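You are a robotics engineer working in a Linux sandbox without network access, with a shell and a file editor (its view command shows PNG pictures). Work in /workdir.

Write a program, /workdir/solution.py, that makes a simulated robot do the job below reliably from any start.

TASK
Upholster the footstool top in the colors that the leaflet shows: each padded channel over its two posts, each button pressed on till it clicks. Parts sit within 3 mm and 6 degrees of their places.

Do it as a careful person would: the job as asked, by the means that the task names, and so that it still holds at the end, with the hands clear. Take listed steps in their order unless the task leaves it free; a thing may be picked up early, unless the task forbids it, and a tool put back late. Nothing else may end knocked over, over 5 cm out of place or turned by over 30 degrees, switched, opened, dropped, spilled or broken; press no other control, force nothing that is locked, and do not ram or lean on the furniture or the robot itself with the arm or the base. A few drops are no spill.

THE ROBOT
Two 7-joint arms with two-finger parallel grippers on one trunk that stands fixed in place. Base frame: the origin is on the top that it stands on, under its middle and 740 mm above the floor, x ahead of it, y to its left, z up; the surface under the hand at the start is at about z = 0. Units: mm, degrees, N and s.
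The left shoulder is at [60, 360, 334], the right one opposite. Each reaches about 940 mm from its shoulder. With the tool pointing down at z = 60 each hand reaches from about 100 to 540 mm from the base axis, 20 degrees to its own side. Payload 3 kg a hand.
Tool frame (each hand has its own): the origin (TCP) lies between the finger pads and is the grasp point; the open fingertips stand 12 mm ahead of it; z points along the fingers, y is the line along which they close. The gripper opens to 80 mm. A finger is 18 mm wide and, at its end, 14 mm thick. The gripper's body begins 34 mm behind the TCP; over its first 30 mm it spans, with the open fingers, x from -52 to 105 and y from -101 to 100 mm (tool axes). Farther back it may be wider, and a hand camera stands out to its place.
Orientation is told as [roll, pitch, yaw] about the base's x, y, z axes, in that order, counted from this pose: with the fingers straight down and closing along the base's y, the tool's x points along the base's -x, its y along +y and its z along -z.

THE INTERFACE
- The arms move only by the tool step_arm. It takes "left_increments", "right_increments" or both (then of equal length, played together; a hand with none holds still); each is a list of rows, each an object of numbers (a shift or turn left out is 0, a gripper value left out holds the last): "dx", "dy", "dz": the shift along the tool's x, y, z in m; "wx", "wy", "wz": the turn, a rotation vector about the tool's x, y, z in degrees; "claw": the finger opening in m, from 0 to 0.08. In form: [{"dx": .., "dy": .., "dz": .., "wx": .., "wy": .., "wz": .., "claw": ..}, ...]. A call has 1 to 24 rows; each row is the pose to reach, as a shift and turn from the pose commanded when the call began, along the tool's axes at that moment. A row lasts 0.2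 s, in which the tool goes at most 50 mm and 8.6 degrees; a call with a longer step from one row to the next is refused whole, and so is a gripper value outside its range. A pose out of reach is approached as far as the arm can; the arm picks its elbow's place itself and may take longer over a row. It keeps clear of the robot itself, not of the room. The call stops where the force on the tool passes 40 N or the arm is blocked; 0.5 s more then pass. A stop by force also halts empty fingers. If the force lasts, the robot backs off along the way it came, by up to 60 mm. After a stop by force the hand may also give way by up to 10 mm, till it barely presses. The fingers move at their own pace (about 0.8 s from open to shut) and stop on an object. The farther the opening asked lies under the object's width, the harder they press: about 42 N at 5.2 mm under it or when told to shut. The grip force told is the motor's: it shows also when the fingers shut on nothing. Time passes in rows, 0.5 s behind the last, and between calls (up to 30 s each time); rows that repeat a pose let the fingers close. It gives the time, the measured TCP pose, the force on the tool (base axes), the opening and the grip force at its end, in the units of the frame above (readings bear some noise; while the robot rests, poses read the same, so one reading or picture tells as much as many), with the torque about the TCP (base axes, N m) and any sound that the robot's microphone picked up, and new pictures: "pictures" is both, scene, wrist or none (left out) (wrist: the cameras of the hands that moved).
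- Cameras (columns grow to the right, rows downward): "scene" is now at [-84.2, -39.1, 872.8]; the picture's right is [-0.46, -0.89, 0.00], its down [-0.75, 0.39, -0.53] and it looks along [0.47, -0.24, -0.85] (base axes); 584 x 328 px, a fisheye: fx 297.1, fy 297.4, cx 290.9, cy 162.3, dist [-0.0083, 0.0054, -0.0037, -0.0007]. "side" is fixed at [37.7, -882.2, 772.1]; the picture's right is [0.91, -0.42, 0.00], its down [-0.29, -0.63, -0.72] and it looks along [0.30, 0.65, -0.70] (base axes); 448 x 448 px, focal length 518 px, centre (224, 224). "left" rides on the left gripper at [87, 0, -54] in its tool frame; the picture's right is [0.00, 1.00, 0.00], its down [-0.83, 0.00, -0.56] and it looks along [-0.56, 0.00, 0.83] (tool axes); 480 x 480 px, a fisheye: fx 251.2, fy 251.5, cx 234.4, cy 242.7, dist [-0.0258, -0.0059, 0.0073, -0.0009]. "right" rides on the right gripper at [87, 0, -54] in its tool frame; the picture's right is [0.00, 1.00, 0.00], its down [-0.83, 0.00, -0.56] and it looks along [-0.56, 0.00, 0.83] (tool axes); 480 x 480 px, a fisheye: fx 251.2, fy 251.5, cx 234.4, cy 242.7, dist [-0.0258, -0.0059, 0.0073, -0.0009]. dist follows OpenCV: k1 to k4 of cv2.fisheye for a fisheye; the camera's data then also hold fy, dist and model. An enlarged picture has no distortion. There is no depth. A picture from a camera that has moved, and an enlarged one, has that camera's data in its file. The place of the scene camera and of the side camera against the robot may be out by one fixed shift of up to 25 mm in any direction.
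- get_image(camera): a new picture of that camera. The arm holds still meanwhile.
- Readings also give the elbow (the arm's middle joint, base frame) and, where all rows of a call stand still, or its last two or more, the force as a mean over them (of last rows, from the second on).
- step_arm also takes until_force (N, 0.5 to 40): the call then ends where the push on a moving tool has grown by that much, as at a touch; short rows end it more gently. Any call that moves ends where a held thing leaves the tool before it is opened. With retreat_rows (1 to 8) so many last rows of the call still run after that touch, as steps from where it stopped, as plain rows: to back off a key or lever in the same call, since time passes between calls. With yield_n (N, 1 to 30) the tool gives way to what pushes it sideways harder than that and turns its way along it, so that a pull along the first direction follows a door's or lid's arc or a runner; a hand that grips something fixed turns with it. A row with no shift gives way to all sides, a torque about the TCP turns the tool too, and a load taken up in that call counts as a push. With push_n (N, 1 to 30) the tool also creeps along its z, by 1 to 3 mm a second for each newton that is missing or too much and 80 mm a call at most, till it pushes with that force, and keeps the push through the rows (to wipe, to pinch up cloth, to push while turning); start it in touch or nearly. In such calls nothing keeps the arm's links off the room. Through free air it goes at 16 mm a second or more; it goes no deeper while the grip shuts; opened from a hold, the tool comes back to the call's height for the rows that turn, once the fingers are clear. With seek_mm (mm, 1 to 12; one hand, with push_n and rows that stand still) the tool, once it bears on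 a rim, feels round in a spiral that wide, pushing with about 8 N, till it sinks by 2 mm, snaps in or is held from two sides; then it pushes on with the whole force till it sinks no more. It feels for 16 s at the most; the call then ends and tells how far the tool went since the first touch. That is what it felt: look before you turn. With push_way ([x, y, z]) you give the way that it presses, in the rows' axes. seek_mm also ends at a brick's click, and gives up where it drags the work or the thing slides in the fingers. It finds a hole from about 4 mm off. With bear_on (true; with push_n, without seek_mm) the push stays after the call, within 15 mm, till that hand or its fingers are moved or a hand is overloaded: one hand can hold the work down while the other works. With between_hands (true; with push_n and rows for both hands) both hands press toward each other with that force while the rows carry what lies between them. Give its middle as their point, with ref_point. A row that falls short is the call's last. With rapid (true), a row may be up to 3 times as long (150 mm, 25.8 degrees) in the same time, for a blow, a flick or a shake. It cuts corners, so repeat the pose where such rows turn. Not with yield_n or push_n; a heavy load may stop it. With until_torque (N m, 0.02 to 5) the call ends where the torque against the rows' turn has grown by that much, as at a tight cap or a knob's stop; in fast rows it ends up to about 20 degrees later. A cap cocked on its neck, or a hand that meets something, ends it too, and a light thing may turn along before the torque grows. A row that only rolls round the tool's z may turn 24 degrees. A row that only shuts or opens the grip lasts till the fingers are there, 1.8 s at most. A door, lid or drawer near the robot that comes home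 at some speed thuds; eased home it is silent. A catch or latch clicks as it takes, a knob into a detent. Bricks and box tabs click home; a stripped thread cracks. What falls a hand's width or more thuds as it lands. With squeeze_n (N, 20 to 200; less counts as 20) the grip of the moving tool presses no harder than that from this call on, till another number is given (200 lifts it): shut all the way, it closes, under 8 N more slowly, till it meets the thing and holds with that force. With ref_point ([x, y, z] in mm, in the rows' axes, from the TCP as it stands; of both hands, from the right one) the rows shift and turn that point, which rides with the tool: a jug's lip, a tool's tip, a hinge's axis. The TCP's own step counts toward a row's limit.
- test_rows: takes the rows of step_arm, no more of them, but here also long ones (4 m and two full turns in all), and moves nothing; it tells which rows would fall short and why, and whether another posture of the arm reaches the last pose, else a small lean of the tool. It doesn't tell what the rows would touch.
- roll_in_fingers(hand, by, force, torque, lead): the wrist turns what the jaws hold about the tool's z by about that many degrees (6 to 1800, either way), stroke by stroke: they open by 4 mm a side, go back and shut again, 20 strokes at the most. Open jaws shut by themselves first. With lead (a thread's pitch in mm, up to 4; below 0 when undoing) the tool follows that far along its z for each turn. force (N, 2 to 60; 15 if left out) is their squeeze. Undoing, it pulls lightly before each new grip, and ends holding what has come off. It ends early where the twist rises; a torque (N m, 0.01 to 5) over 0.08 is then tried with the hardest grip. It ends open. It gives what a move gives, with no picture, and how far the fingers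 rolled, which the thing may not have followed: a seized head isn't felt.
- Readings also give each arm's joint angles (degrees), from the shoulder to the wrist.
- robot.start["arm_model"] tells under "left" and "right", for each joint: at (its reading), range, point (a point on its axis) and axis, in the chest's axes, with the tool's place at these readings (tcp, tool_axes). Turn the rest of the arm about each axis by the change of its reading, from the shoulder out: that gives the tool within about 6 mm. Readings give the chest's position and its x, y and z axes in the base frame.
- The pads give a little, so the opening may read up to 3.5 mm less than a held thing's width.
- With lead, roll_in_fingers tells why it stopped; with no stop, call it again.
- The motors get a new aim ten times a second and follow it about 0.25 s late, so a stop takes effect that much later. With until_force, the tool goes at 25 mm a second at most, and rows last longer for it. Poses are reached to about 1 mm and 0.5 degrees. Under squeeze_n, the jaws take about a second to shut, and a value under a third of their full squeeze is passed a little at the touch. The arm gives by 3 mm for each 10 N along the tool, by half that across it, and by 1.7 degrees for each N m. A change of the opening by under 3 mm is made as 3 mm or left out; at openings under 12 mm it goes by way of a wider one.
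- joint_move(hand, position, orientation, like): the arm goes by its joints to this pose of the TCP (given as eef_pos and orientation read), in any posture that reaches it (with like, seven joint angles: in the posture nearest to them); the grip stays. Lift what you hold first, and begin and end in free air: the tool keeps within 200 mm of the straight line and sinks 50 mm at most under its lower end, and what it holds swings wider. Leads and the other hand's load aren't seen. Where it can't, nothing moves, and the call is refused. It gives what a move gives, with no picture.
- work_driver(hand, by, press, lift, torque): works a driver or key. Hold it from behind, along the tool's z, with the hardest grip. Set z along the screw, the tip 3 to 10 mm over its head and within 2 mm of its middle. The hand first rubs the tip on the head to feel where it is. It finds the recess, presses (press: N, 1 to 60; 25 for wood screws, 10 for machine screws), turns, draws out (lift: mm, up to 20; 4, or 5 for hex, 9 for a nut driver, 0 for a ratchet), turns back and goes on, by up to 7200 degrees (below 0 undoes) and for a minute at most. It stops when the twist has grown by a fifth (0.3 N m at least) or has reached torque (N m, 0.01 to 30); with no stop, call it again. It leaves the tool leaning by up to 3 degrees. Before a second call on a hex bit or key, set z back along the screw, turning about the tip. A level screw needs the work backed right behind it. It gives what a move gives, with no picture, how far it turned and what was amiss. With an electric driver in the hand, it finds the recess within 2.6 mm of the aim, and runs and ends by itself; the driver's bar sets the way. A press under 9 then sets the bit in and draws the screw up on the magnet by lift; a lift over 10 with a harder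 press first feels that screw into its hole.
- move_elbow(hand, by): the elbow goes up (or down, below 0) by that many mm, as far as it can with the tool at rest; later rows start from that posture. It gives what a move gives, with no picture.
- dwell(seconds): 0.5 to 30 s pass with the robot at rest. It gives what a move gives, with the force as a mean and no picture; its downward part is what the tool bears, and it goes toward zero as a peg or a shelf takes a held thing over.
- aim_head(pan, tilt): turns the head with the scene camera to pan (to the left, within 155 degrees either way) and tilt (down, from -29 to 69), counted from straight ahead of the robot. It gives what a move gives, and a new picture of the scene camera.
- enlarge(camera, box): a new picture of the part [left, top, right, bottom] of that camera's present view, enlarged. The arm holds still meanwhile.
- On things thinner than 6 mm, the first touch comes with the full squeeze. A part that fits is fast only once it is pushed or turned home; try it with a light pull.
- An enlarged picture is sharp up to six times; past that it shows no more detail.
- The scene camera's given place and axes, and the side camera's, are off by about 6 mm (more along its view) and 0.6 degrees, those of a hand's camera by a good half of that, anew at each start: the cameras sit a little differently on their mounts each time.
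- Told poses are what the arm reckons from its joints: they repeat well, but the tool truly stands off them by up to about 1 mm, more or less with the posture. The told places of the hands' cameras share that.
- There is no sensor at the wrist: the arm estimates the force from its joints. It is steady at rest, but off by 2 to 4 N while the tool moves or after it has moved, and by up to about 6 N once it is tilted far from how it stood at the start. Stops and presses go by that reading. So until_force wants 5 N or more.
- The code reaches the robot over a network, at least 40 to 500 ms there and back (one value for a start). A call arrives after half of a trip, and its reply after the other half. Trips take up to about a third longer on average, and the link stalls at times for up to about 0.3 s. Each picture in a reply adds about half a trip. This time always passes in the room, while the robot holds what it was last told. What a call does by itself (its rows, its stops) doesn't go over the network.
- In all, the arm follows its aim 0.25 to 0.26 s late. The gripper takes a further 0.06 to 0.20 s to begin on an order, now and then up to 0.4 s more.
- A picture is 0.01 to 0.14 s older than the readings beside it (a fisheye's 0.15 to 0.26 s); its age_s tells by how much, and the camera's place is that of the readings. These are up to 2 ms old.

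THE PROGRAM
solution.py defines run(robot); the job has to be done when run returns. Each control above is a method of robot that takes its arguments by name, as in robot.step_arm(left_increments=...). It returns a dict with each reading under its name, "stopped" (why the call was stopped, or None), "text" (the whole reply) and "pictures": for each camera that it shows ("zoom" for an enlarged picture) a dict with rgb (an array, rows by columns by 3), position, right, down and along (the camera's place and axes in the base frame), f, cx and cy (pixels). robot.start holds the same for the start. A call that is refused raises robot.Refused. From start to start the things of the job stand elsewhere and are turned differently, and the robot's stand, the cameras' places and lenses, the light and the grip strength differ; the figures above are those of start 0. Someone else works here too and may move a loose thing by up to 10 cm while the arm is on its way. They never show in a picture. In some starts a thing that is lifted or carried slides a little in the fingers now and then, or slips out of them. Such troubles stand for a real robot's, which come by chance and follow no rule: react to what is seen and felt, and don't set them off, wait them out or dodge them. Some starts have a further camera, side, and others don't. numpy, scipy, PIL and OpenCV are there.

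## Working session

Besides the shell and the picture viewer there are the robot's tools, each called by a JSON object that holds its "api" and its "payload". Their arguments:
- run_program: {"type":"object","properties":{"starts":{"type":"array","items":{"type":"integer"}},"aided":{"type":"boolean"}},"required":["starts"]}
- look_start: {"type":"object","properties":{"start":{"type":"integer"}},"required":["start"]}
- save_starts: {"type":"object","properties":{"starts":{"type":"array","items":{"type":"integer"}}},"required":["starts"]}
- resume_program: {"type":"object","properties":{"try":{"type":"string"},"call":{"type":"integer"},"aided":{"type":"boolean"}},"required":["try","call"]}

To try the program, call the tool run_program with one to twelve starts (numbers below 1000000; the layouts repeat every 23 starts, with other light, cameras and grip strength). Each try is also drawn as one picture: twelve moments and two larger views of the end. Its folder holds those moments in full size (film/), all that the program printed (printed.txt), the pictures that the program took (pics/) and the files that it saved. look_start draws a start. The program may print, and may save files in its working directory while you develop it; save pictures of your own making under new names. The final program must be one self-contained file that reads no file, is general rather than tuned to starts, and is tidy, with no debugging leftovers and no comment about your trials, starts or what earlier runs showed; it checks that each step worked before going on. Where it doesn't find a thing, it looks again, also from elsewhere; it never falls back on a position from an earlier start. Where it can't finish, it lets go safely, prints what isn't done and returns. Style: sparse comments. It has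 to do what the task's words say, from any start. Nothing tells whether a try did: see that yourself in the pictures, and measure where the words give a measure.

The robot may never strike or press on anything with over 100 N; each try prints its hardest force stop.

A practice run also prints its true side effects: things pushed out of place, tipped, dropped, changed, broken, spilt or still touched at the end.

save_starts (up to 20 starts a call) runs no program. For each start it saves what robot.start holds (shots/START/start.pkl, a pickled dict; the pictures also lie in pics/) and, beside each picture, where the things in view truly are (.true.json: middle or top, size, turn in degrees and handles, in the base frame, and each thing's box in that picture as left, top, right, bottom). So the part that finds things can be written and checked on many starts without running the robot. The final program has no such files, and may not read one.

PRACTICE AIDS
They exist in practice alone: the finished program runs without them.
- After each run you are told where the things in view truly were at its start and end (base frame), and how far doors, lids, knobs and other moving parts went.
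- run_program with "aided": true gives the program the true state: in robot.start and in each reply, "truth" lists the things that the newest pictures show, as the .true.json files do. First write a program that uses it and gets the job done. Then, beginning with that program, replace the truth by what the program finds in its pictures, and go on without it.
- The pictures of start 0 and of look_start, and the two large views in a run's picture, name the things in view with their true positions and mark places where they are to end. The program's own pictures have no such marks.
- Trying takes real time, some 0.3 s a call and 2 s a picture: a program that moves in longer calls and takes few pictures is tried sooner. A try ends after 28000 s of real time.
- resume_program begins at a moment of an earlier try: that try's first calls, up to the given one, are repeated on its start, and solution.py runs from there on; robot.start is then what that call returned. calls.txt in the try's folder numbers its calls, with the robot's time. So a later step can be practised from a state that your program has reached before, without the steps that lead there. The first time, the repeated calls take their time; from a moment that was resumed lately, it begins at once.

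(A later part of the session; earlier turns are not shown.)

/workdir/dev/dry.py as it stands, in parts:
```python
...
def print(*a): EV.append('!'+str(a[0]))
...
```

```bash
cd /workdir && export OMP_NUM_THREADS=1 OPENBLAS_NUM_THREADS=1 && cat runs/038_start313/pics/040_right.json; python3 - <<'E'
import cv2,glob,numpy as np
fs=sorted(glob.glob('runs/038_start313/pics/*_right.png'))
fs=[f for f in fs if 40<=int(f.split('/')[-1][:3])<=59]
ims=[cv2.imread(f) for f in fs]
print(fs)
cv2.imwrite('/tmp/s313.png',np.vstack([np.hstack(ims[:3]),np.hstack(ims[3:6])]))
E
```

```text
{"position": [323.0, -186.4, 314.5], "right": [-0.985, -0.1724, -0.0013], "down": [-0.1434, 0.8147, 0.562], "along": [-0.0958, 0.5538, -0.8272], "f": 251.2, "cx": 234.4, "cy": 242.7, "fy": 251.5, "dist": [-0.0258, -0.0059, 0.0073, -0.0009], "model": "fisheye", "age_s": 0.177}['runs/038_start313/pics/040_right.png', 'runs/038_start313/pics/043_right.png', 'runs/038_start313/pics/048_right.png', 'runs/038_start313/pics/052_right.png', 'runs/038_start313/pics/056_right.png', 'runs/038_start313/pics/059_right.png']
```

View /tmp/s313.png

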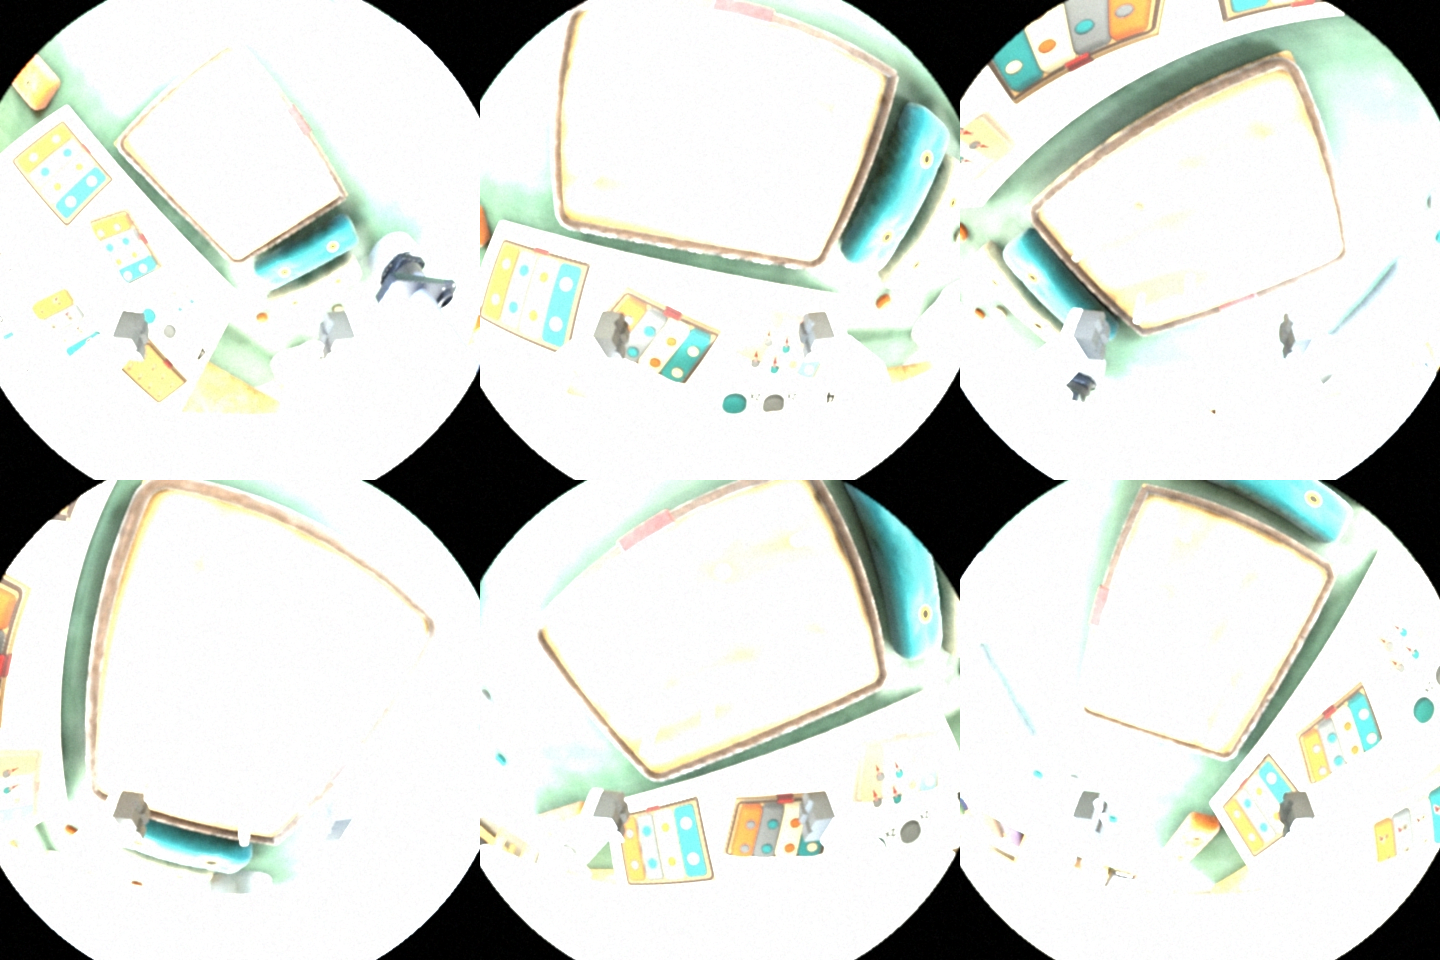

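```bash
cd /workdir && export OMP_NUM_THREADS=1 OPENBLAS_NUM_THREADS=1 && python3 - <<'E'
import cv2,glob,numpy as np
d='runs/038_start313/pics/'
fs=[d+n for n in('000_right.png','004_right.png','110_right.png','000_left.png','003_left.png','016_left.png')]
ims=[cv2.imread(f) for f in fs]
cv2.imwrite('/tmp/s313.png',np.vstack([np.hstack(ims[:3]),np.hstack(ims[3:6])]))
yy,xx=np.mgrid[:480,:480]; m=(np.hypot(xx-234,yy-242)<235)&(yy<380)
for f in sorted(glob.glob(d+'*_right.png'))[:60]:
    i=cv2.imread(f)[m]; print(f[-13:-10],int(np.median(i)),round((i.min(1)>245).mean(),2),end=' | ')
print()
for r in sorted(glob.glob('runs/0*')):
    out=[]
    for h in('left','right'):
        fs=sorted(glob.glob(f'{r}/pics/*_{h}.png'))[:14]
        v=[]
        for f in fs:
            i=cv2.imread(f)
            if i.shape[:2]!=(480,480): continue
            i=i[m]; v.append((np.median(i),(i.max(1)>250).mean()))
        if v: v=np.array(v); out.append('%s first %3d med %3d (%3d-%3d) sat %.2f'%(h,v[0,0],np.median(v[:,0]),v[:,0].min(),v[:,0].max(),np.median(v[:,1])))
    print(r[5:],*out,sep='  ')
E
ls shots | wc -l
```

```text
000 255 0.8 | 004 255 0.87 | 040 254 0.76 | 043 254 0.71 | 048 254 0.66 | 052 254 0.82 | 056 254 0.7 | 059 254 0.76 | 063 254 0.74 | 066 254 0.79 | 071 253 0.49 | 075 254 0.71 | 078 254 0.66 | 082 253 0.58 | 086 254 0.68 | 089 254 0.62 | 093 254 0.77 | 096 253 0.49 | 101 254 0.75 | 105 254 0.75 | 110 255 0.79 | 146 254 0.7 | 149 254 0.68 | 153 253 0.58 | 157 254 0.76 | 160 254 0.73 | 163 254 0.79 | 167 254 0.74 | 170 254 0.78 | 174 253 0.56 | 178 254 0.77 | 181 254 0.66 | 184 254 0.68 | 188 254 0.7 | 191 254 0.68 | 194 254 0.74 | 197 252 0.43 | 202 254 0.76 | 205 254 0.75 | 210 254 0.75 | 243 254 0.76 | 246 254 0.7 | 251 254 0.7 | 254 254 0.8 | 258 254 0.77 | 261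 254 0.75 | 265 254 0.76 | 268 254 0.77 | 272 253 0.5 | 275 254 0.73 | 278 254 0.67 | 281 254 0.66 | 285 254 0.72 | 288 253 0.58 | 291 254 0.74 | 294 253 0.51 | 298 254 0.66 | 301 254 0.78 | 
003_start8  left first 107 med 107 (107-107) sat 0.00  right first  94 med  94 ( 94- 94) sat 0.00
004_start20  left first 126 med 126 (126-126) sat 0.00  right first 104 med 106 (100-120) sat 0.00
005_start20  left first 126 med 126 (102-134) sat 0.00  right first 104 med  93 ( 84-104) sat 0.00
006_start20  left first 126 med 126 (126-126) sat 0.00  right first 104 med 126 (104-127) sat 0.00
007_start20  left first 126 med 126 (126-126) sat 0.00  right first 104 med  93 ( 89-104) sat 0.00
008_start20  right first 114 med 107 ( 93-116) sat 0.00
009_start20  right first  98 med  95 ( 85-101) sat 0.00
010_start20  right first 105 med 102 ( 93-108) sat 0.00
011_start14  left first 102 med  84 ( 57-109) sat 0.00  right first 131 med 121 ( 75-142) sat 0.02
012_start7  left first 131 med 120 (110-131) sat 0.00  right first 108 med 103 ( 97-109) sat 0.00
013_start23  left first 107 med 105 ( 98-113) sat 0.00  right first  96 med  94 ( 92- 96) sat 0.00
013_start26  left first 109 med 103 ( 91-109) sat 0.00  right first  96 med  95 ( 86-110) sat 0.00
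013_start28  left first 145 med 130 ( 76-145) sat 0.05  right first 122 med 113 ( 80-134) sat 0.00
013_start29  left first 130 med 115 (106-130) sat 0.00  right first  98 med 107 ( 98-116) sat 0.00
013_start32  left first 120 med 115 (108-128) sat 0.00  right first 111 med 112 ( 99-126) sat 0.01
013_start33  left first 107 med  95 ( 76-110) sat 0.00  right first 110 med 100 ( 86-110) sat 0.00
013_start36  left first  96 med  91 ( 67-102) sat 0.00  right first 112 med 103 ( 57-117) sat 0.00
013_start42  left first  96 med  95 ( 76-102) sat 0.00  right first  94 med  85 ( 74- 98) sat 0.00
014_start1  left first 129 med 129 (129-129) sat 0.00  right first  93 med  93 ( 93- 93) sat 0.00
014_start20  left first 126 med 126 (126-126) sat 0.00  right first 104 med 104 (104-104) sat 0.00
015_start10  left first 109 med 109 (109-109) sat 0.00  right first 102 med 102 (102-102) sat 0.00
016_start7  left first 131 med 131 (131-131) sat 0.00  right first 108 med 108 (108-108) sat 0.00
017_start7  left first 131 med 131 (131-131) sat 0.00  right first 108 med 108 (108-108) sat 0.00
018_start43  left first 109 med 109 ( 85-123) sat 0.00  right first 111 med  73 ( 63-130) sat 0.00
018_start47  left first 139 med 101 ( 77-139) sat 0.00  right first  95 med  87 ( 80-108) sat 0.00
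019_start43  left first 109 med 118 (102-137) sat 0.00  right first 111 med  77 ( 63-130) sat 0.00
019_start47  left first 139 med 110 (101-139) sat 0.00  right first  95 med  94 ( 76-108) sat 0.00
019_start49  left first 110 med  97 ( 75-118) sat 0.00  right first 109 med 102 ( 93-124) sat 0.00
019_start55  left first 111 med  99 ( 79-111) sat 0.00  right first 121 med 121 (103-152) sat 0.02
020_start100  left first 118 med 106 ( 80-121) sat 0.00  right first 100 med  98 ( 56-115) sat 0.00
020_start101  left first 121 med  94 ( 62-121) sat 0.00  right first 103 med  95 ( 78-111) sat 0.00
020_start93  left first  82 med  93 ( 78-109) sat 0.01  right first 133 med 100 ( 70-133) sat 0.01
020_start94  left first 104 med  97 ( 89-139) sat 0.00  right first  91 med  80 ( 57- 94) sat 0.00
020_start95  left first 124 med 123 ( 80-146) sat 0.02  right first 117 med  98 ( 79-118) sat 0.00
020_start96  left first 117 med 107 ( 77-120) sat 0.00  right first 129 med 119 ( 81-131) sat 0.00
020_start97  left first 128 med 119 ( 83-130) sat 0.00  right first 117 med 107 ( 67-117) sat 0.00
020_start98  left first 101 med 101 ( 93-112) sat 0.00  right first 113 med  99 ( 93-113) sat 0.00
021_start102  left first 100 med  94 ( 79-111) sat 0.00  right first 111 med  90 ( 66-118) sat 0.00
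021_start103  left first 100 med  97 ( 76-117) sat 0.00  right first 107 med  99 ( 77-107) sat 0.00
021_start104  left first 115 med 111 ( 58-142) sat 0.00  right first 116 med 100 ( 52-116) sat 0.00
021_start108  left first  98 med  80 ( 56-112) sat 0.00  right first 101 med  74 ( 53-101) sat 0.00
021_start109  left first  99 med  93 ( 60-105) sat 0.00  right first  93 med  92 ( 72-107) sat 0.00
022_start115  left first 110 med 104 ( 72-115) sat 0.00  right first 126 med 115 ( 76-134) sat 0.00
022_start120  left first 126 med 112 ( 90-126) sat 0.00  right first 105 med  95 ( 67-115) sat 0.00
022_start122  left first  90 med  84 ( 63- 95) sat 0.00  right first  93 med  85 ( 63- 99) sat 0.00
022_start128  left first 103 med  97 ( 89-103) sat 0.00  right first  97 med  96 ( 61-114) sat 0.00
023_start115
024_start115  left first 110 med 107 ( 77-114) sat 0.00  right first 126 med 109 ( 77-127) sat 0.00
025_start115  left first 110 med  99 ( 63-114) sat 0.00  right first 126 med 110 ( 77-127) sat 0.00
026_start115  left first 110 med  99 ( 65-114) sat 0.00  right first 126 med 116 ( 79-127) sat 0.01
027_start121  left first 125 med 107 ( 80-126) sat 0.00  right first 106 med  92 ( 67-111) sat 0.00
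027_start129  left first  74 med  58 ( 30- 74) sat 0.00  right first  94 med  93 ( 70-111) sat 0.00
027_start130  left first  95 med  95 ( 70-111) sat 0.00  right first 106 med 102 ( 77-119) sat 0.00
027_start138  left first 125 med 111 ( 94-125) sat 0.00  right first  95 med  96 ( 88-120) sat 0.00
028_start133  left first 113 med  79 ( 52-116) sat 0.00  right first 140 med  82 ( 56-141) sat 0.00
028_start134  left first 128 med 115 (103-129) sat 0.00  right first 106 med 110 ( 86-131) sat 0.00
028_start135  left first 113 med 100 ( 75-114) sat 0.00  right first  98 med  97 ( 90-114) sat 0.00
028_start136  left first 109 med  86 ( 60-109) sat 0.00  right first 122 med 110 ( 77-122) sat 0.00
028_start144  left first 100 med  85 ( 73-102) sat 0.00  right first 109 med  97 ( 84-122) sat 0.00
029_start137  left first  88 med  84 ( 67- 97) sat 0.00  right first 111 med 109 ( 76-127) sat 0.01
029_start139  left first 115 med 109 ( 76-123) sat 0.00  right first 121 med 101 ( 68-130) sat 0.00
029_start140  left first  92 med  94 ( 56-114) sat 0.00  right first  90 med  90 ( 83-101) sat 0.00
029_start141  left first 108 med 104 ( 80-121) sat 0.00  right first 107 med  97 ( 70-108) sat 0.00
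029_start142  left first 122 med 119 ( 67-126) sat 0.00  right first 109 med 114 ( 70-128) sat 0.00
030_start215  left first 111 med 103 ( 79-116) sat 0.00  right first 105 med 105 ( 57-123) sat 0.00
030_start216  left first 116 med 113 ( 83-125) sat 0.00  right first 111 med 100 ( 80-116) sat 0.00
030_start217  left first 114 med 104 ( 81-129) sat 0.00  right first 107 med 103 ( 77-115) sat 0.00
030_start218  left first 117 med 105 ( 58-127) sat 0.01  right first 111 med  90 ( 49-119) sat 0.00
030_start219  left first 131 med 121 ( 88-137) sat 0.00  right first 128 med 106 ( 84-128) sat 0.00
032_start230  left first 132 med 132 (132-132) sat 0.02  right first 106 med 106 (106-106) sat 0.01
033_start215  left first 111 med 108 ( 95-116) sat 0.00  right first 105 med 106 ( 55-123) sat 0.00
033_start217  left first 114 med 110 ( 81-128) sat 0.00  right first 107 med  93 ( 66-115) sat 0.00
033_start218  left first 117 med  99 ( 62-127) sat 0.01  right first 111 med  86 ( 59-119) sat 0.00
033_start230  left first 133 med 113 ( 86-133) sat 0.00  right first 106 med 105 ( 69-118) sat 0.00
034_start230
035_start230
036_start215  left first 111 med 105 ( 95-121) sat 0.00  right first 105 med 104 ( 54-115) sat 0.00
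036_start230  left first 133 med 113 ( 86-133) sat 0.00  right first 106 med 100 ( 69-118) sat 0.00
036_start235  left first 146 med 117 ( 80-146) sat 0.00  right first 107 med 109 ( 74-128) sat 0.00
036_start237  left first 122 med 121 ( 89-132) sat 0.00  right first 117 med 120 ( 82-145) sat 0.01
036_start243  left first  94 med  94 ( 58-109) sat 0.00  right first 100 med  91 ( 62-107) sat 0.00
037_start299  left first 126 med  92 ( 85-126) sat 0.00  right first  85 med  98 ( 83-108) sat 0.00
037_start305  left first  99 med  95 ( 78-108) sat 0.00  right first 108 med  92 ( 72-113) sat 0.00
037_start307  left first 103 med  98 ( 71-118) sat 0.00  right first 104 med  99 ( 56-119) sat 0.00
037_start309  left first  89 med  89 ( 72- 99) sat 0.00  right first  95 med  84 ( 74- 98) sat 0.00
037_start310  left first  83 med  81 ( 57-105) sat 0.00  right first 100 med  92 ( 68-111) sat 0.00
038_start300  left first 103 med  94 ( 59-121) sat 0.00  right first 127 med  73 ( 58-127) sat 0.00
038_start302  left first 104 med  76 ( 40-107) sat 0.00  right first 143 med 129 ( 75-149) sat 0.03
038_start311  left first 142 med 117 ( 86-143) sat 0.02  right first 133 med  83 ( 55-145) sat 0.00
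038_start313  left first  91 med  91 ( 73-117) sat 0.00  right first 255 med 254 (253-255) sat 0.85
038_start314  left first 112 med 100 ( 58-130) sat 0.00  right first 101 med  92 ( 65-129) sat 0.00
34
```

View /tmp/s313.png

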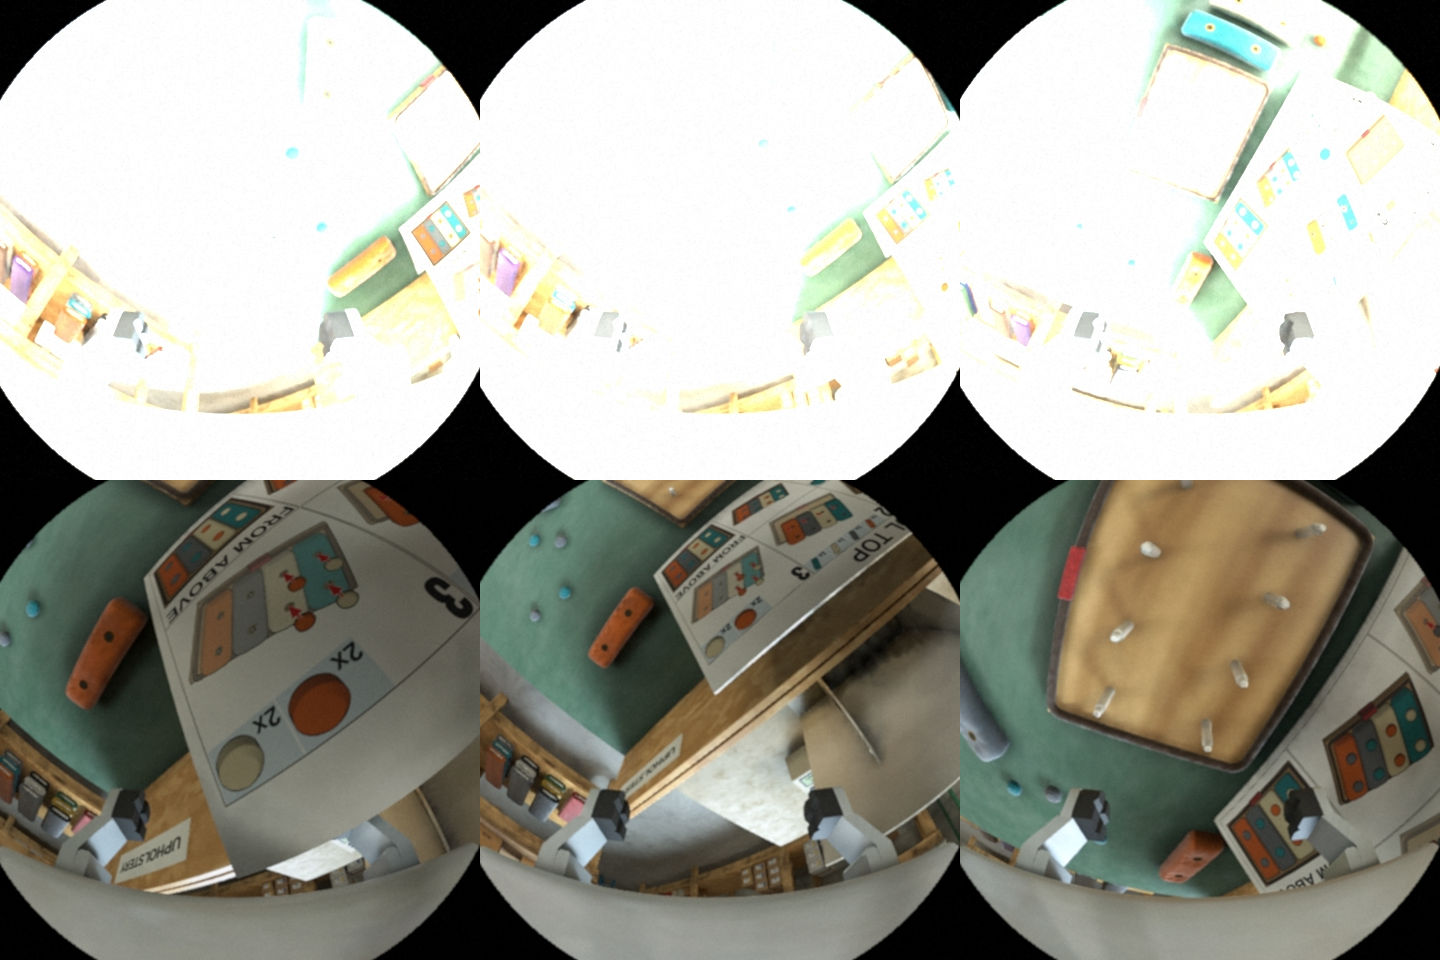

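{"api": "save_starts", "payload": {"starts": [313,400,401,402,403,404,405,406,407,408,409,410,411,412,413,414,415,416,417,418]}}

```text
shots/313: start.pkl, pics/000_scene.true.json, pics/000_right.true.json, pics/000_left.true.json, pics/000_side.true.json
shots/400: start.pkl, pics/000_scene.true.json, pics/000_right.true.json, pics/000_left.true.json, pics/000_side.true.json
shots/401: start.pkl, pics/000_scene.true.json, pics/000_right.true.json, pics/000_left.true.json, pics/000_side.true.json
shots/402: start.pkl, pics/000_scene.true.json, pics/000_right.true.json, pics/000_left.true.json, pics/000_side.true.json
shots/403: start.pkl, pics/000_scene.true.json, pics/000_right.true.json, pics/000_left.true.json, pics/000_side.true.json
shots/404: start.pkl, pics/000_scene.true.json, pics/000_right.true.json, pics/000_left.true.json, pics/000_side.true.json
shots/405: start.pkl, pics/000_scene.true.json, pics/000_right.true.json, pics/000_left.true.json, pics/000_side.true.json
shots/406: start.pkl, pics/000_scene.true.json, pics/000_right.true.json, pics/000_left.true.json, pics/000_side.true.json
shots/407: start.pkl, pics/000_scene.true.json, pics/000_right.true.json, pics/000_left.true.json, pics/000_side.true.json
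shots/408: start.pkl, pics/000_scene.true.json, pics/000_right.true.json, pics/000_left.true.json, pics/000_side.true.json
shots/409: start.pkl, pics/000_scene.true.json, pics/000_right.true.json, pics/000_left.true.json, pics/000_side.true.json
shots/410: start.pkl, pics/000_scene.true.json, pics/000_right.true.json, pics/000_left.true.json, pics/000_side.true.json
shots/411: start.pkl, pics/000_scene.true.json, pics/000_right.true.json, pics/000_left.true.json, pics/000_side.true.json
shots/412: start.pkl, pics/000_scene.true.json, pics/000_right.true.json, pics/000_left.true.json, pics/000_side.true.json
shots/413: start.pkl, pics/000_scene.true.json, pics/000_right.true.json, pics/000_left.true.json, pics/000_side.true.json
shots/414: start.pkl, pics/000_scene.true.json, pics/000_right.true.json, pics/000_left.true.json, pics/000_side.true.json
shots/415: start.pkl, pics/000_scene.true.json, pics/000_right.true.json, pics/000_left.true.json, pics/000_side.true.json
shots/416: start.pkl, pics/000_scene.true.json, pics/000_right.true.json, pics/000_left.true.json, pics/000_side.true.json
shots/417: start.pkl, pics/000_scene.true.json, pics/000_right.true.json, pics/000_left.true.json, pics/000_side.true.json
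shots/418: start.pkl, pics/000_scene.true.json, pics/000_right.true.json, pics/000_left.true.json, pics/000_side.true.json
```

```bash
cd /workdir; export OMP_NUM_THREADS=1 OPENBLAS_NUM_THREADS=1 && cat > dev/expo.py <<'E'
import cv2,glob,numpy as np,os
for r in sorted(glob.glob('shots/*'),key=lambda s:int(s.split('/')[-1]) if s.split('/')[-1].isdigit() else -1):
    out=[]
    for h in('left','right','scene','side'):
        for f in sorted(glob.glob(f'{r}/pics/*_{h}.png')):
            i=cv2.imread(f); H,W=i.shape[:2]; i=i[H//6:H*4//5,W//6:W*5//6]
            out.append('%s %3d/%.2f'%(h,np.median(i),(i.max(-1)>250).mean()))
    print(r,*out,sep='  ')
E
python3 dev/expo.py
```

```text
shots/0  left 157/0.00  right 115/0.02  scene 149/0.21  side  90/0.00
shots/1  left 144/0.00  right  91/0.00  scene 123/0.09  side  98/0.00
shots/2  left 135/0.03  right 118/0.00  scene 136/0.04  side 108/0.00
shots/3  left 127/0.00  right 108/0.00  scene 110/0.00  side  90/0.00
shots/4  left 100/0.00  right 103/0.00  scene 127/0.11  side  86/0.00
shots/5  left  94/0.00  right 110/0.01  scene 109/0.00  side 106/0.03
shots/6  left 124/0.00  right 128/0.00  scene 135/0.02  side  98/0.00
shots/7  left 130/0.00  right 110/0.00  scene 119/0.00  side  93/0.00
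shots/8  left 114/0.00  right  95/0.00  scene 122/0.08  side  93/0.00
shots/9  left 144/0.00  right  83/0.00  scene 116/0.00  side  93/0.00
shots/10  left 108/0.00  right 103/0.00  scene 108/0.00  side  91/0.00
shots/11  left 120/0.00  right 140/0.02  scene 121/0.00  side 109/0.03
shots/12  left 103/0.00  right 102/0.00  scene 106/0.00  side 102/0.00
shots/13  left 118/0.01  right 127/0.00  scene 117/0.02  side 117/0.05
shots/14  left 100/0.00  right 142/0.02  scene 101/0.00  side  94/0.04
shots/15  left  88/0.00  right  90/0.00  scene 105/0.01  side  91/0.00
shots/16  left 103/0.00  right  89/0.00  scene 105/0.00  side 107/0.03
shots/17  left 131/0.00  right 109/0.00  scene 124/0.08  side 102/0.00
shots/18  left 108/0.00  right 104/0.00  scene 107/0.03  side 102/0.02
shots/19  left 118/0.00  right 117/0.00  scene 118/0.02  side  94/0.00
shots/20  left 150/0.00  right 103/0.00  scene 116/0.01  side 113/0.03
shots/21  left 115/0.00  right 106/0.00  scene  97/0.00  side  84/0.00
shots/22  left  93/0.00  right  91/0.00  scene 113/0.00  side  90/0.00
shots/23  left 114/0.00  right  92/0.00  scene 118/0.01  side  98/0.00
shots/24  left 138/0.01  right 116/0.00  scene 133/0.10  side 104/0.00
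shots/25  left 107/0.00  right 107/0.00  scene 127/0.00  side  88/0.00
shots/26  left 116/0.01  right  97/0.00  scene 111/0.00  side  93/0.01
shots/27  left 105/0.00  right 116/0.00  scene 110/0.00  side  88/0.00
shots/28  left 148/0.01  right 117/0.00  scene 117/0.00  side 103/0.00
shots/29  left 132/0.00  right  99/0.00  scene 112/0.02  side  95/0.00
shots/30  left  98/0.00  right 100/0.00  scene 118/0.03  side  92/0.01
shots/31  left 101/0.00  right 108/0.00  scene  97/0.00  side 101/0.02
shots/217  left 123/0.00  right 104/0.00  scene 111/0.03  side  99/0.02
shots/218  left 116/0.01  right 117/0.00  scene 111/0.00  side  87/0.00
shots/313  left  94/0.00  right 255/0.93  scene 102/0.03  side  86/0.01
shots/400  left 123/0.00  right 100/0.00  scene 120/0.01  side 109/0.05
shots/401  left 119/0.01  right 124/0.00  scene 101/0.01  side  93/0.02
shots/402  left  90/0.00  right  98/0.00  scene 111/0.04  side  87/0.00
shots/403  left 115/0.00  right  94/0.00  scene 105/0.00  side  96/0.00
shots/404  left 106/0.00  right 113/0.00  scene 107/0.00  side 100/0.01
shots/405  left 129/0.01  right 106/0.00  scene 139/0.02  side 111/0.07
shots/406  left 110/0.00  right 107/0.00  scene 116/0.04  side  91/0.04
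shots/407  left 108/0.00  right 110/0.00  scene 143/0.04  side  96/0.04
shots/408  left 128/0.00  right 133/0.01  scene 172/0.17  side 100/0.03
shots/409  left 133/0.01  right 112/0.01  scene 133/0.02  side  77/0.00
shots/410  left 130/0.01  right 141/0.00  scene 132/0.01  side  97/0.01
shots/411  left 150/0.01  right 118/0.00  scene 128/0.01  side 100/0.00
shots/412  left 140/0.00  right 135/0.01  scene 128/0.02  side 113/0.05
shots/413  left 114/0.01  right 113/0.00  scene 120/0.03  side  84/0.04
shots/414  left 113/0.00  right 108/0.00  scene 105/0.00  side 103/0.01
shots/415  left 124/0.00  right  98/0.00  scene 124/0.02  side  98/0.00
shots/416  left 126/0.00  right 119/0.00  scene 135/0.04  side  91/0.00
shots/417  left 112/0.00  right  91/0.00  scene  98/0.00  side  89/0.00
shots/418  left 135/0.00  right 112/0.00  scene 113/0.00  side 100/0.01
```

```bash
cd /workdir && cat src/f_job.py | head -420
```

```text
class Pilot:
    """Moves the arms about, clear of what is on the bench."""

    def __init__(self, robot):
        self.rig, self.bench = Rig(robot), Bench()
        self.arms = self.rig.arms
        self.barred = []

    def space(self, arm, spot=None, opening=None, load=None, taking=None, placing=False):
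        """With a spot, the other arm is taken to be parked for work there."""
        rig, bench, other = self.rig, self.bench, self.rig.other(arm)
        q = rig.angles(other) if spot is None else parking(other, spot, rig.angles(other))
        centres, radii = other.balls(q[None], other.riding(rig.width(other), other.held))
        blocks, work = bench.fixtures() + bench.loose(taking) + bench.unsure(), bench.work()
        if not placing:
            blocks, work = blocks + work, [taking.block()] if taking else []
        return Space(arm, blocks, (centres[0], radii), opening or rig.width(arm), load or arm.held, work)

    def way(self, arm, goals, load, opening, limit=50, stretch=25, **purpose):
        goals = np.array([goal for goal in goals if not any(
            arm is who and apart(goal, T) < radius and np.abs(goal - T)[:3, :3].max() < .2
            for who, T, radius in self.barred)])
        if len(goals):
            spot = goals[:, :3, 3].mean(0)
            way = self.space(arm, spot, opening, load, **purpose).way(goals, self.rig.angles(arm), limit, stretch)
            return way and replace(way, spot=spot)

    def bar(self, arm, goal):
        """Rules the pose out; if one near it has failed before, its surroundings too."""
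        again = any(arm is who and apart(goal, T) < 30 for who, T, _ in self.barred)
        self.barred.append((arm, goal, 30 if again else 2))

    def leave(self, arm):
        """Back out to free air."""
        if arm.way_out:
            legs, arm.way_out = arm.way_out, arm.way_out[-1:]
            self.rig.move(arm, *legs, step=15, hold=0)
            arm.way_out = []

    def go(self, arm, q):
        self.leave(arm)
        if np.abs(self.rig.angles(arm) - q).max() < .02:
            return
        for ease in (0, 0, 4, 6):
            route = self.space(arm).route(self.rig.angles(arm), q, ease)
            if route and all(self.rig.follow(arm, node) for node in route):
                return
        raise NoRoute(f'the {arm.name} arm finds no clear route')

    def travel(self, arm, q, spot):
        """To the posture, for work at the spot; the other arm makes room first."""
        rig, other = self.rig, self.rig.other(arm)
        self.leave(arm)
        wait = parking(other, spot, rig.angles(other))
        if np.abs(rig.angles(other) - wait).max() > .1:
            if self.space(other).free(wait[None]) < 0 or apart(rig.pose(arm), frame(other.points[0])) < 330:
                self.go(arm, PARKED[0])
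            self.go(other, wait)
        self.go(arm, q)
        rig.call('dwell', seconds=.5)

    def enter(self, arm, way):
        try:
            self.travel(arm, way.q, way.spot)
            if not self.rig.reaches(arm, way.near, way.goal):
                raise NoRoute(f'the {arm.name} arm would fall short')
        except NoRoute:
            self.bar(arm, way.goal)
            raise

    def reach_any(self, options, spot):
        """Goes to the first (arm, posture) that has a route; gives that arm, or None."""
        for arm, q in options[:3]:
            with suppress(NoRoute):
                self.travel(arm, q, spot)
                return arm

    def visit(self, arm, poses):
        """Goes to one of the poses in free air, if it can."""
        postures = self.space(arm, poses[0][:3, 3]).postures(poses, self.rig.angles(arm), 12)[0]
        return self.reach_any([(arm, q) for q in postures], poses[0][:3, 3])


class Observer(Pilot):
    """Finds things with the cameras on the hands."""
    OVERVIEWS = ((260, -40, 410), 22), ((300, 120, 410), -25), ((300, -200, 410), 20), ((380, 0, 410), 70)
    AROUND = np.r_[[(0, 0, 0)], ring(230, 0, 4)]

    def __init__(self, robot):
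        super().__init__(robot)
        self.design, self.missed = None, []

    def look(self, arm):
        view = self.rig.view(arm)
        self.bench.note(view)
        return view

    def get_bearings(self):
        rig, bench, views = self.rig, self.bench, []
        for arm in self.arms:
            pose = rig.pose(arm)
            rig.move(arm, shifted(pose, (0, 0, max(0, 410 - pose[2, 3]))), step=35)
        views += [rig.view(arm) for arm in self.arms]
        for arm, (position, yaw) in itertools.product(self.arms, self.OVERVIEWS):
            if self.visit(arm, [tool(position, yaw, -5)]):
                views.append(rig.view(arm))
                leaflet, fit = find_leaflet(views[-1:])
                board, match = find_board(views[-1:])
                if fit > .75 and match > .6:
                    bench.leaflet, bench.board, bench.wall = leaflet, board, find_wall(views, leaflet)[0]
                    break
        else:
            raise Trouble('the leaflet and the board are not both in sight')
        for arm in self.arms:
            views += self.calibrate(arm)
        views += self.read_leaflet()
        facing = [v for v in views if apply(inverse(face_of(bench.leaflet)), v.eye)[2] > 100]
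        bench.leaflet = find_leaflet(facing, bench.leaflet)[0]
        bench.wall = find_wall(views, bench.leaflet)[0]
        for view in views:
            bench.note(view)

    def view_over(self, arm, height, turns, shift=0):
        """Takes a view from over the board, with the hand turned away from all earlier turns; or None."""
        yaws = [yaw for yaw in range(0, 360, 20) if all(abs((yaw - used + 180) % 360 - 180) > 35 for used in turns)]
        poses = [tool((*self.bench.board[:2, 3], height), yaw) @ frame((shift, 0, 0)) for yaw in yaws]
        if poses and self.visit(arm, poses):
            turns.append(yaw_of(self.rig.pose(arm)))
            return self.rig.view(arm)

    def calibrate(self, arm):
        """Finds how the hand's camera sits, from views of the posts at several heights and turns."""
        bench, views = self.bench, []
        for lift in (0, 25, 50):
            turns = []
            views += [view for height, shift in ((260, 0), (135, -60), (135, 20), (90, 0), (135, -40), (190, -30))
                      if (view := self.view_over(arm, height + lift, turns, shift))]
            if len(views) < 4:
                continue
            board = find_board(views, (), find_board(views[-1:], (), bench.board, 120)[0], 10)[0]
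            for reach in (12, 4):
                tips = [tip for view in views for tip in find_tips(view, board, bench.open_posts(), reach)[0]]
                board, errors = fit_board(tips, board, 5, arm) if len(tips) >= 15 else (board, [9])
            if np.percentile(errors, 80) < 1.3:
                bench.board = board
                return views
            arm.correction, views = frame(), []
        raise Trouble(f'the {arm.name} camera does not make out the posts')

    def refind_board(self):
        bench, turns = self.bench, []
        for height, arm in itertools.product((230, 300, 170), self.arms):
            view = self.view_over(arm, height, turns)
            if view:
                known = bench.board
                for guess in (known, find_board([view], bench.fitted(), known, 130)[0]):
                    bench.board = guess
                    if bench.track([view], 12, 3) and bench.track([view], 4, 1):
                        bench.board_moved = False
                        return bench.note(view)
                bench.board = known
        raise Trouble('the board is not in sight')

    def read_leaflet(self):
        """Reads the colours from close by; gives the views."""
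        bench, views = self.bench, []
        for x, y, z in ((100, -110, 240), (0, -120, 280), (140, -160, 300), (60, -200, 330), (150, -90, 220)):
            poses = [bench.leaflet @ tool((x, y, z), 90 + turn, -15) for turn in (0, -20, 20)]
            arm = next((arm for arm in self.arms[::-1] if self.visit(arm, poses)), None)
            if arm:
                views.append(self.rig.view(arm))
                self.design = read_design(views[-1], find_leaflet(views[-1:], bench.leaflet)[0])
                if self.design:
                    return views
        raise Trouble('the leaflet cannot be read')

    def vantage(self, spot, poses, worth):
        """Goes to that of the tool poses whose view is worth most; gives the arm, or None."""
        rig, options = self.rig, []
        for arm in self.arms:
            space, now = self.space(arm, spot), rig.angles(arm)
            q, index = space.postures(poses[space.hand(poses, TRANSIT).min(-1) > 2], now, 3)
            for q in q[np.sort(np.unique(index, return_index=True)[1])][:40]:
                effort = 3 + is_parked(now) + space.effort(q[None], now)[0]
                options.append((worth(rig.preview(arm, q)) / effort, arm, q))
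        options.sort(key=lambda option: -option[0])
        return self.reach_any([(arm, q) for value, arm, q in options if value > 0], spot)

    def scout(self):
        """Takes the look that promises most."""
        bench = self.bench
        for _ in range(4):
            worth = bench.wanted()
            cells, worth = bench.CELLS[worth > worth.max() / 100], worth[worth > worth.max() / 100]
            spots = cells[rng.choice(len(cells), 30, p=worth / worth.sum())]
            spot = max(spots, key=lambda spot: worth[np.linalg.norm(cells - spot, axis=1) < 200].sum())
            poses = np.array([tool(spot + (*rng.normal(0, 130, 2), rng.uniform(180, 330)), rng.uniform(0, 360),
                                   rng.normal(0, 10)) for _ in range(150)])
            arm = self.vantage(spot, poses, lambda view: worth @ bench.chances(view, cells))
            bench.unseen[np.linalg.norm(bench.CELLS - spot, axis=1) < 150] *= .6
            if arm:
                return self.look(arm)
        raise Trouble('there is nowhere to look from')

    def locate(self, kind, colour):
        """The known parts of that sort, the surest first; looks around until there is one."""
        for looks in range(14):
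            parts = sorted((p for p in self.bench.parts if (p.kind, p.colour) == (kind, colour)), key=lambda p: -p.score)
            if parts and parts[0].score > .3 - .03 * looks:
                return [p for p in parts if p.score > parts[0].score / 4]
            self.scout()
        self.bench.upset(Part(kind, colour, self.bench.board))
        raise Trouble(f'no {colour} {kind} is in sight')

    def survey(self, spot, radius, distance):
        """Up to three views of the ground within that radius of the spot, from different sides."""
        views, solids = [], self.bench.solids()

        def worth(view):
            ray = view.eye - spot
            new = min([np.linalg.norm(unit(ray) - unit(v.eye - spot)) for v in views] + [.8])
            shown = view.sees(spot + ring(radius, 8), solids).mean()
            return view.faces(spot) * shown * (new - .15) * min(1, distance / np.linalg.norm(ray)) ** 2

        for _ in range(3):
            poses = []
            for side, steep, far in rng.uniform((0, 48, .95), (360, 70, 1.4), (160, 3)):
                pose = tool((0, 0, 0), side + 180 + rng.normal(0, 25), rng.normal(0, 12))
                eye = spot + apply(frame(yaw=side, pitch=-steep), (far * distance, 0, 0))
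                poses.append(shifted(pose, eye - apply(pose, self.arms[0].mount[:3, 3])))
            arm = self.vantage(spot, np.array(poses), worth)
            if not arm:
                break
            views.append(self.rig.view(arm))
        return views

    def examine(self, part):
        """Finds how a stray part lies, looking further afield if need be; tells whether it was found."""
        bench, kind, passed = self.bench, part.kind, []

        def find(views, spot, reach):
            if len(views) < 2:
                return None, 0
            supports, fixtures = bench.work() + bench.loose(), MAST + FEET + bench.fixtures() + passed
            return find_fallen(views, kind, part.colour, spot, reach, supports, fixtures)

        for spot in (*part.pose[:2, 3], 42) + self.AROUND:
            views = self.survey(spot, 100, 250) if distances(bench.fixtures(), spot).min() > 0 else []
            for _ in range(3):
                pose, score = find(views, spot, 160)
                if score < .27:
                    break
                middle = centred(kind, pose)[:3, 3]
                close = self.survey(middle, *((12, 140) if kind == 'button' else (70, 190)))
                exact, score = find((close + views)[:max(3, len(close))], middle, 24 if kind == 'button' else 40)
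                if score > .4 - .02 * len(passed):
                    part.pose, part.score = exact, 1.
                    for view in views[-1:] + close[-1:]:
                        bench.note(view)
                    return True
                passed.append(Part(kind, part.colour, pose).block())
            if bench.accounted(kind, part.colour):
                break
        return False

    def sight(self, arm, part, reach):
        """Looks at the part from close by and corrects its pose."""
        bench, planned, view = self.bench, part.pose, self.look(arm)
        for guess in (planned, part.pose) if part in bench.parts else ():
            if part.kind == 'channel':
                pose = find_channel(view, guess, part.colour, reach, [(reach, reach, 4, reach / 2, .1)])
            else:
                pose = find_button(view, guess, part.colour, grid(*[np.arange(-reach, reach, .4)] * 2).reshape(-1, 3))
            if pose is not None:
                turn = (yaw_of(pose) - yaw_of(planned) + 90) % 180 - 90 if part.kind == 'channel' else 0
                part.pose, part.score = frame((*pose[:2, 3], 0), yaw_of(planned) + turn), 2.5
                if abs(pose[2, 3]) < 2.2:
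                    return
                bench.upset(part)
                raise Trouble(f'the {part} does not lie as it should')
        bench.lose(part)
        if any(apart(planned, pose) < 15 for pose in self.missed):
            bench.upset(part)
        self.missed.append(planned)
        raise Trouble(f'the {part} is not where it was')

    def check_load(self, arm, view, lifted=True):
        """Measures how the part sits in the fingers; once lifted, it may have slid down in them."""
        held, hand = arm.held, self.rig.pose(arm)
        pose = hand @ held.pose
        if held.kind == 'channel':
            spreads = [(.3, .7, .7, .3, 1), (.3, 2, 4, .3, 6)] if lifted else [(.3, 5, .2, .3, .1), (.3, 5, 3, .3, 4)]
            pose = find_channel(view, pose, held.colour, 8, spreads)
        else:
            shifts = [grid(np.arange(-1, 1.1, .25), np.arange(-7, 7, .15))] + [
                grid(np.arange(-1, 1.1, .5), np.arange(-.6, .7, .3), -down) for down in np.arange(3, 11, .3) if lifted]
            shifts = np.concatenate([some.reshape(-1, 3) for some in shifts]) @ pose[:3, :3].T
            pose = find_button(view, pose, held.colour, shifts, hand[:3, 1])
        if pose is None:
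            raise Trouble(f'the {held} has shifted in the fingers')
        held.pose = inverse(hand) @ pose


class Handler(Observer):
    """Takes parts up and puts them down."""

    def __init__(self, robot):
        super().__init__(robot)
        self.costs = {}

    def placing(self, arm, grip, seat):
        """The cost of bringing a part to its seat in that grip; None if it can't be done."""
        pose, load = self.bench.board @ seat, grip.load()
        key = arm.name, grip, tuple(np.round(pose[:2, 3] / 5)), len(self.barred)
        if key not in self.costs:
            way = self.way(arm, tool_goals(pose, load), load, grip.opening, placing=True)
            self.costs[key] = way and way.cost
        return self.costs[key]

    def takers(self, kind, seat):
        """For each arm that gets a part to the seat: the least cost, the arm and the grip; the cheapest first."""
        found = []
        for arm in self.arms:
            best = 50, arm, None
            for grip in GRIPS[kind]:
                if grip.places and not grip.side and 2 * grip.penalty + .3 < min([best[0]] + [f[0] + 3 for f in found]):
                    cost = self.placing(arm, grip, seat)
                    if cost and cost + 2 * grip.penalty < best[0]:
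                        best = cost + 2 * grip.penalty, arm, grip
            found.append(best)
        return sorted((f for f in found if f[2]), key=lambda f: f[0])

    def plan(self, part, seat, detour):
        """The cheapest way to take the part, and whether it can go straight on to its seat from that grip."""
        best, limit = None, np.inf
        for grip, arm in itertools.product(GRIPS[part.kind], self.arms):
            base, load = grip.penalty + .25 * is_parked(self.rig.angles(arm)), grip.load(swept=False)
            spare = min(50, limit - base - (min(detour, grip.penalty + .1) if grip.places else detour))
            way = spare > .2 and self.way(arm, tool_goals(part.pose, load), load, grip.opening, spare, taking=part)
            if way:
                onward = grip.places and self.placing(arm, replace(grip, side=0), seat)
                rest = min(detour, onward + grip.penalty) if onward else detour
                if base + way.cost + rest < limit:
                    best, limit = (arm, grip, way, rest < detour), base + way.cost + rest
        return best

    def approach(self, arm, way, opening):
        self.leave(arm)
        if abs(self.rig.width(arm) - opening) > 1.5:
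            self.rig.jaws(arm, opening)
        self.enter(arm, way)

    def home_in(self, arm, part, way):
        """From the gate to just over the part, by sight; gives the corrected way."""
        planned = part.pose
        for reach in (14, 6):
            self.sight(arm, part, reach)
            near, goal = (part.pose @ inverse(planned) @ T for T in (way.near, way.goal))
            slack = self.space(arm, taking=part).hand(np.array([near, goal]), CLOSE).min()
            if slack < -1 or apart(goal, way.goal) > 25:
                raise Trouble(f'the {part} calls for another approach')
            arm.way_out = [way.gate]
            if reach > 6:
                self.rig.move(arm, near, step=12, hold=2)
        return replace(way, near=near, goal=goal)

    def descend(self, arm, part, way, short):
        arm.way_out = [way.near, way.gate]
        self.rig.move(arm, way.near, way.goal, step=5, until_force=9)
        if np.linalg.norm((self.rig.pose(arm) - way.goal)[:3, 3]) > short:
            self.bar(arm, way.goal)
            raise Trouble(f'the hand does not get down to the {part}')

    def grasp(self, arm, part, least, most):
        rig, opening = self.rig, self.rig.width(arm)
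        rig.jaws(arm, 0)
        if not least < rig.width(arm) < most:
            rig.jaws(arm, opening)
            raise Trouble(f'the grip on the {part} is wrong')

    def pick(self, arm, part, grip, way):
        rig, width = self.rig, SIZE[part.kind][0]
        self.approach(arm, way, grip.opening)
        self.descend(arm, part, self.home_in(arm, part, way), 2.5)
        self.grasp(arm, part, width - 4.3, width + 1.7)
        self.bench.take(part)
        in_hand = inverse(rig.pose(arm)) @ part.pose
        arm.held = grip.load(part.colour)
        arm.held.pose[[0, 2], 3] = in_hand[[0, 2], 3]
        self.check_load(arm, rig.view(arm), lifted=False)
        self.leave(arm)

    def plan_nudge(self, part):
        """The arm, the way, the opening and the slide that bring the part to where there is most room for a grip."""
        bench, options = self.bench, []
        others = bench.solids() + bench.loose(part)
        grips = np.array([tool_goals(part.pose, Grip(part.kind, lean).load()) for lean in (0, -28, 45)])
        for arm in self.arms:
            jaws = self.space(arm, part.pose[:3, 3], OPENING[part.kind], taking=part)
            spaces = {opening: self.space(arm, part.pose[:3, 3], opening, taking=part) for opening in PUSHES[part.kind]}
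            cramped = jaws.hand(grips, CLOSE)[..., :3].min(-1).max()
            for turn in range(0, 360, 180 if part.kind == 'channel' else 2):
                start = part.pose @ frame(yaw=turn)
                slide = SLIDE[part.kind] * start[:3, 1]
                track = [replace(part, pose=shifted(start, share * slide)).balls() for share in (0, .5, 1)]
                gaps = [(distances(others, balls[:, :3]).min(1) - balls[:, 3]).min() for balls in track]
                room = jaws.hand(shifted(grips, slide), CLOSE)[..., :3].min(-1).max()
                if min(gaps) < min(0, gaps[0] - 2) or room < min(0, cramped + 2):
                    continue
                for opening, space in spaces.items():
                    goals, off_centre = start @ PUSHES[part.kind][opening], PUSHES[part.kind][opening][:, 0, 3]
                    costs = np.maximum(space.squeeze(goals), space.squeeze(shifted(goals, slide)))
                    costs += (off_centre / 10) ** 2 - min(room, 8) / 2
                    options += [(costs[k], arm, goals[k], opening, slide) for k in np.argsort(costs)[:4] if costs[k] < 50]
        for _, arm, goal, opening, slide in sorted(options, key=lambda option: option[0])[:60]:
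            way = self.way(arm, [goal], None, opening, taking=part)
            if way:
                return arm, way, opening, slide
```

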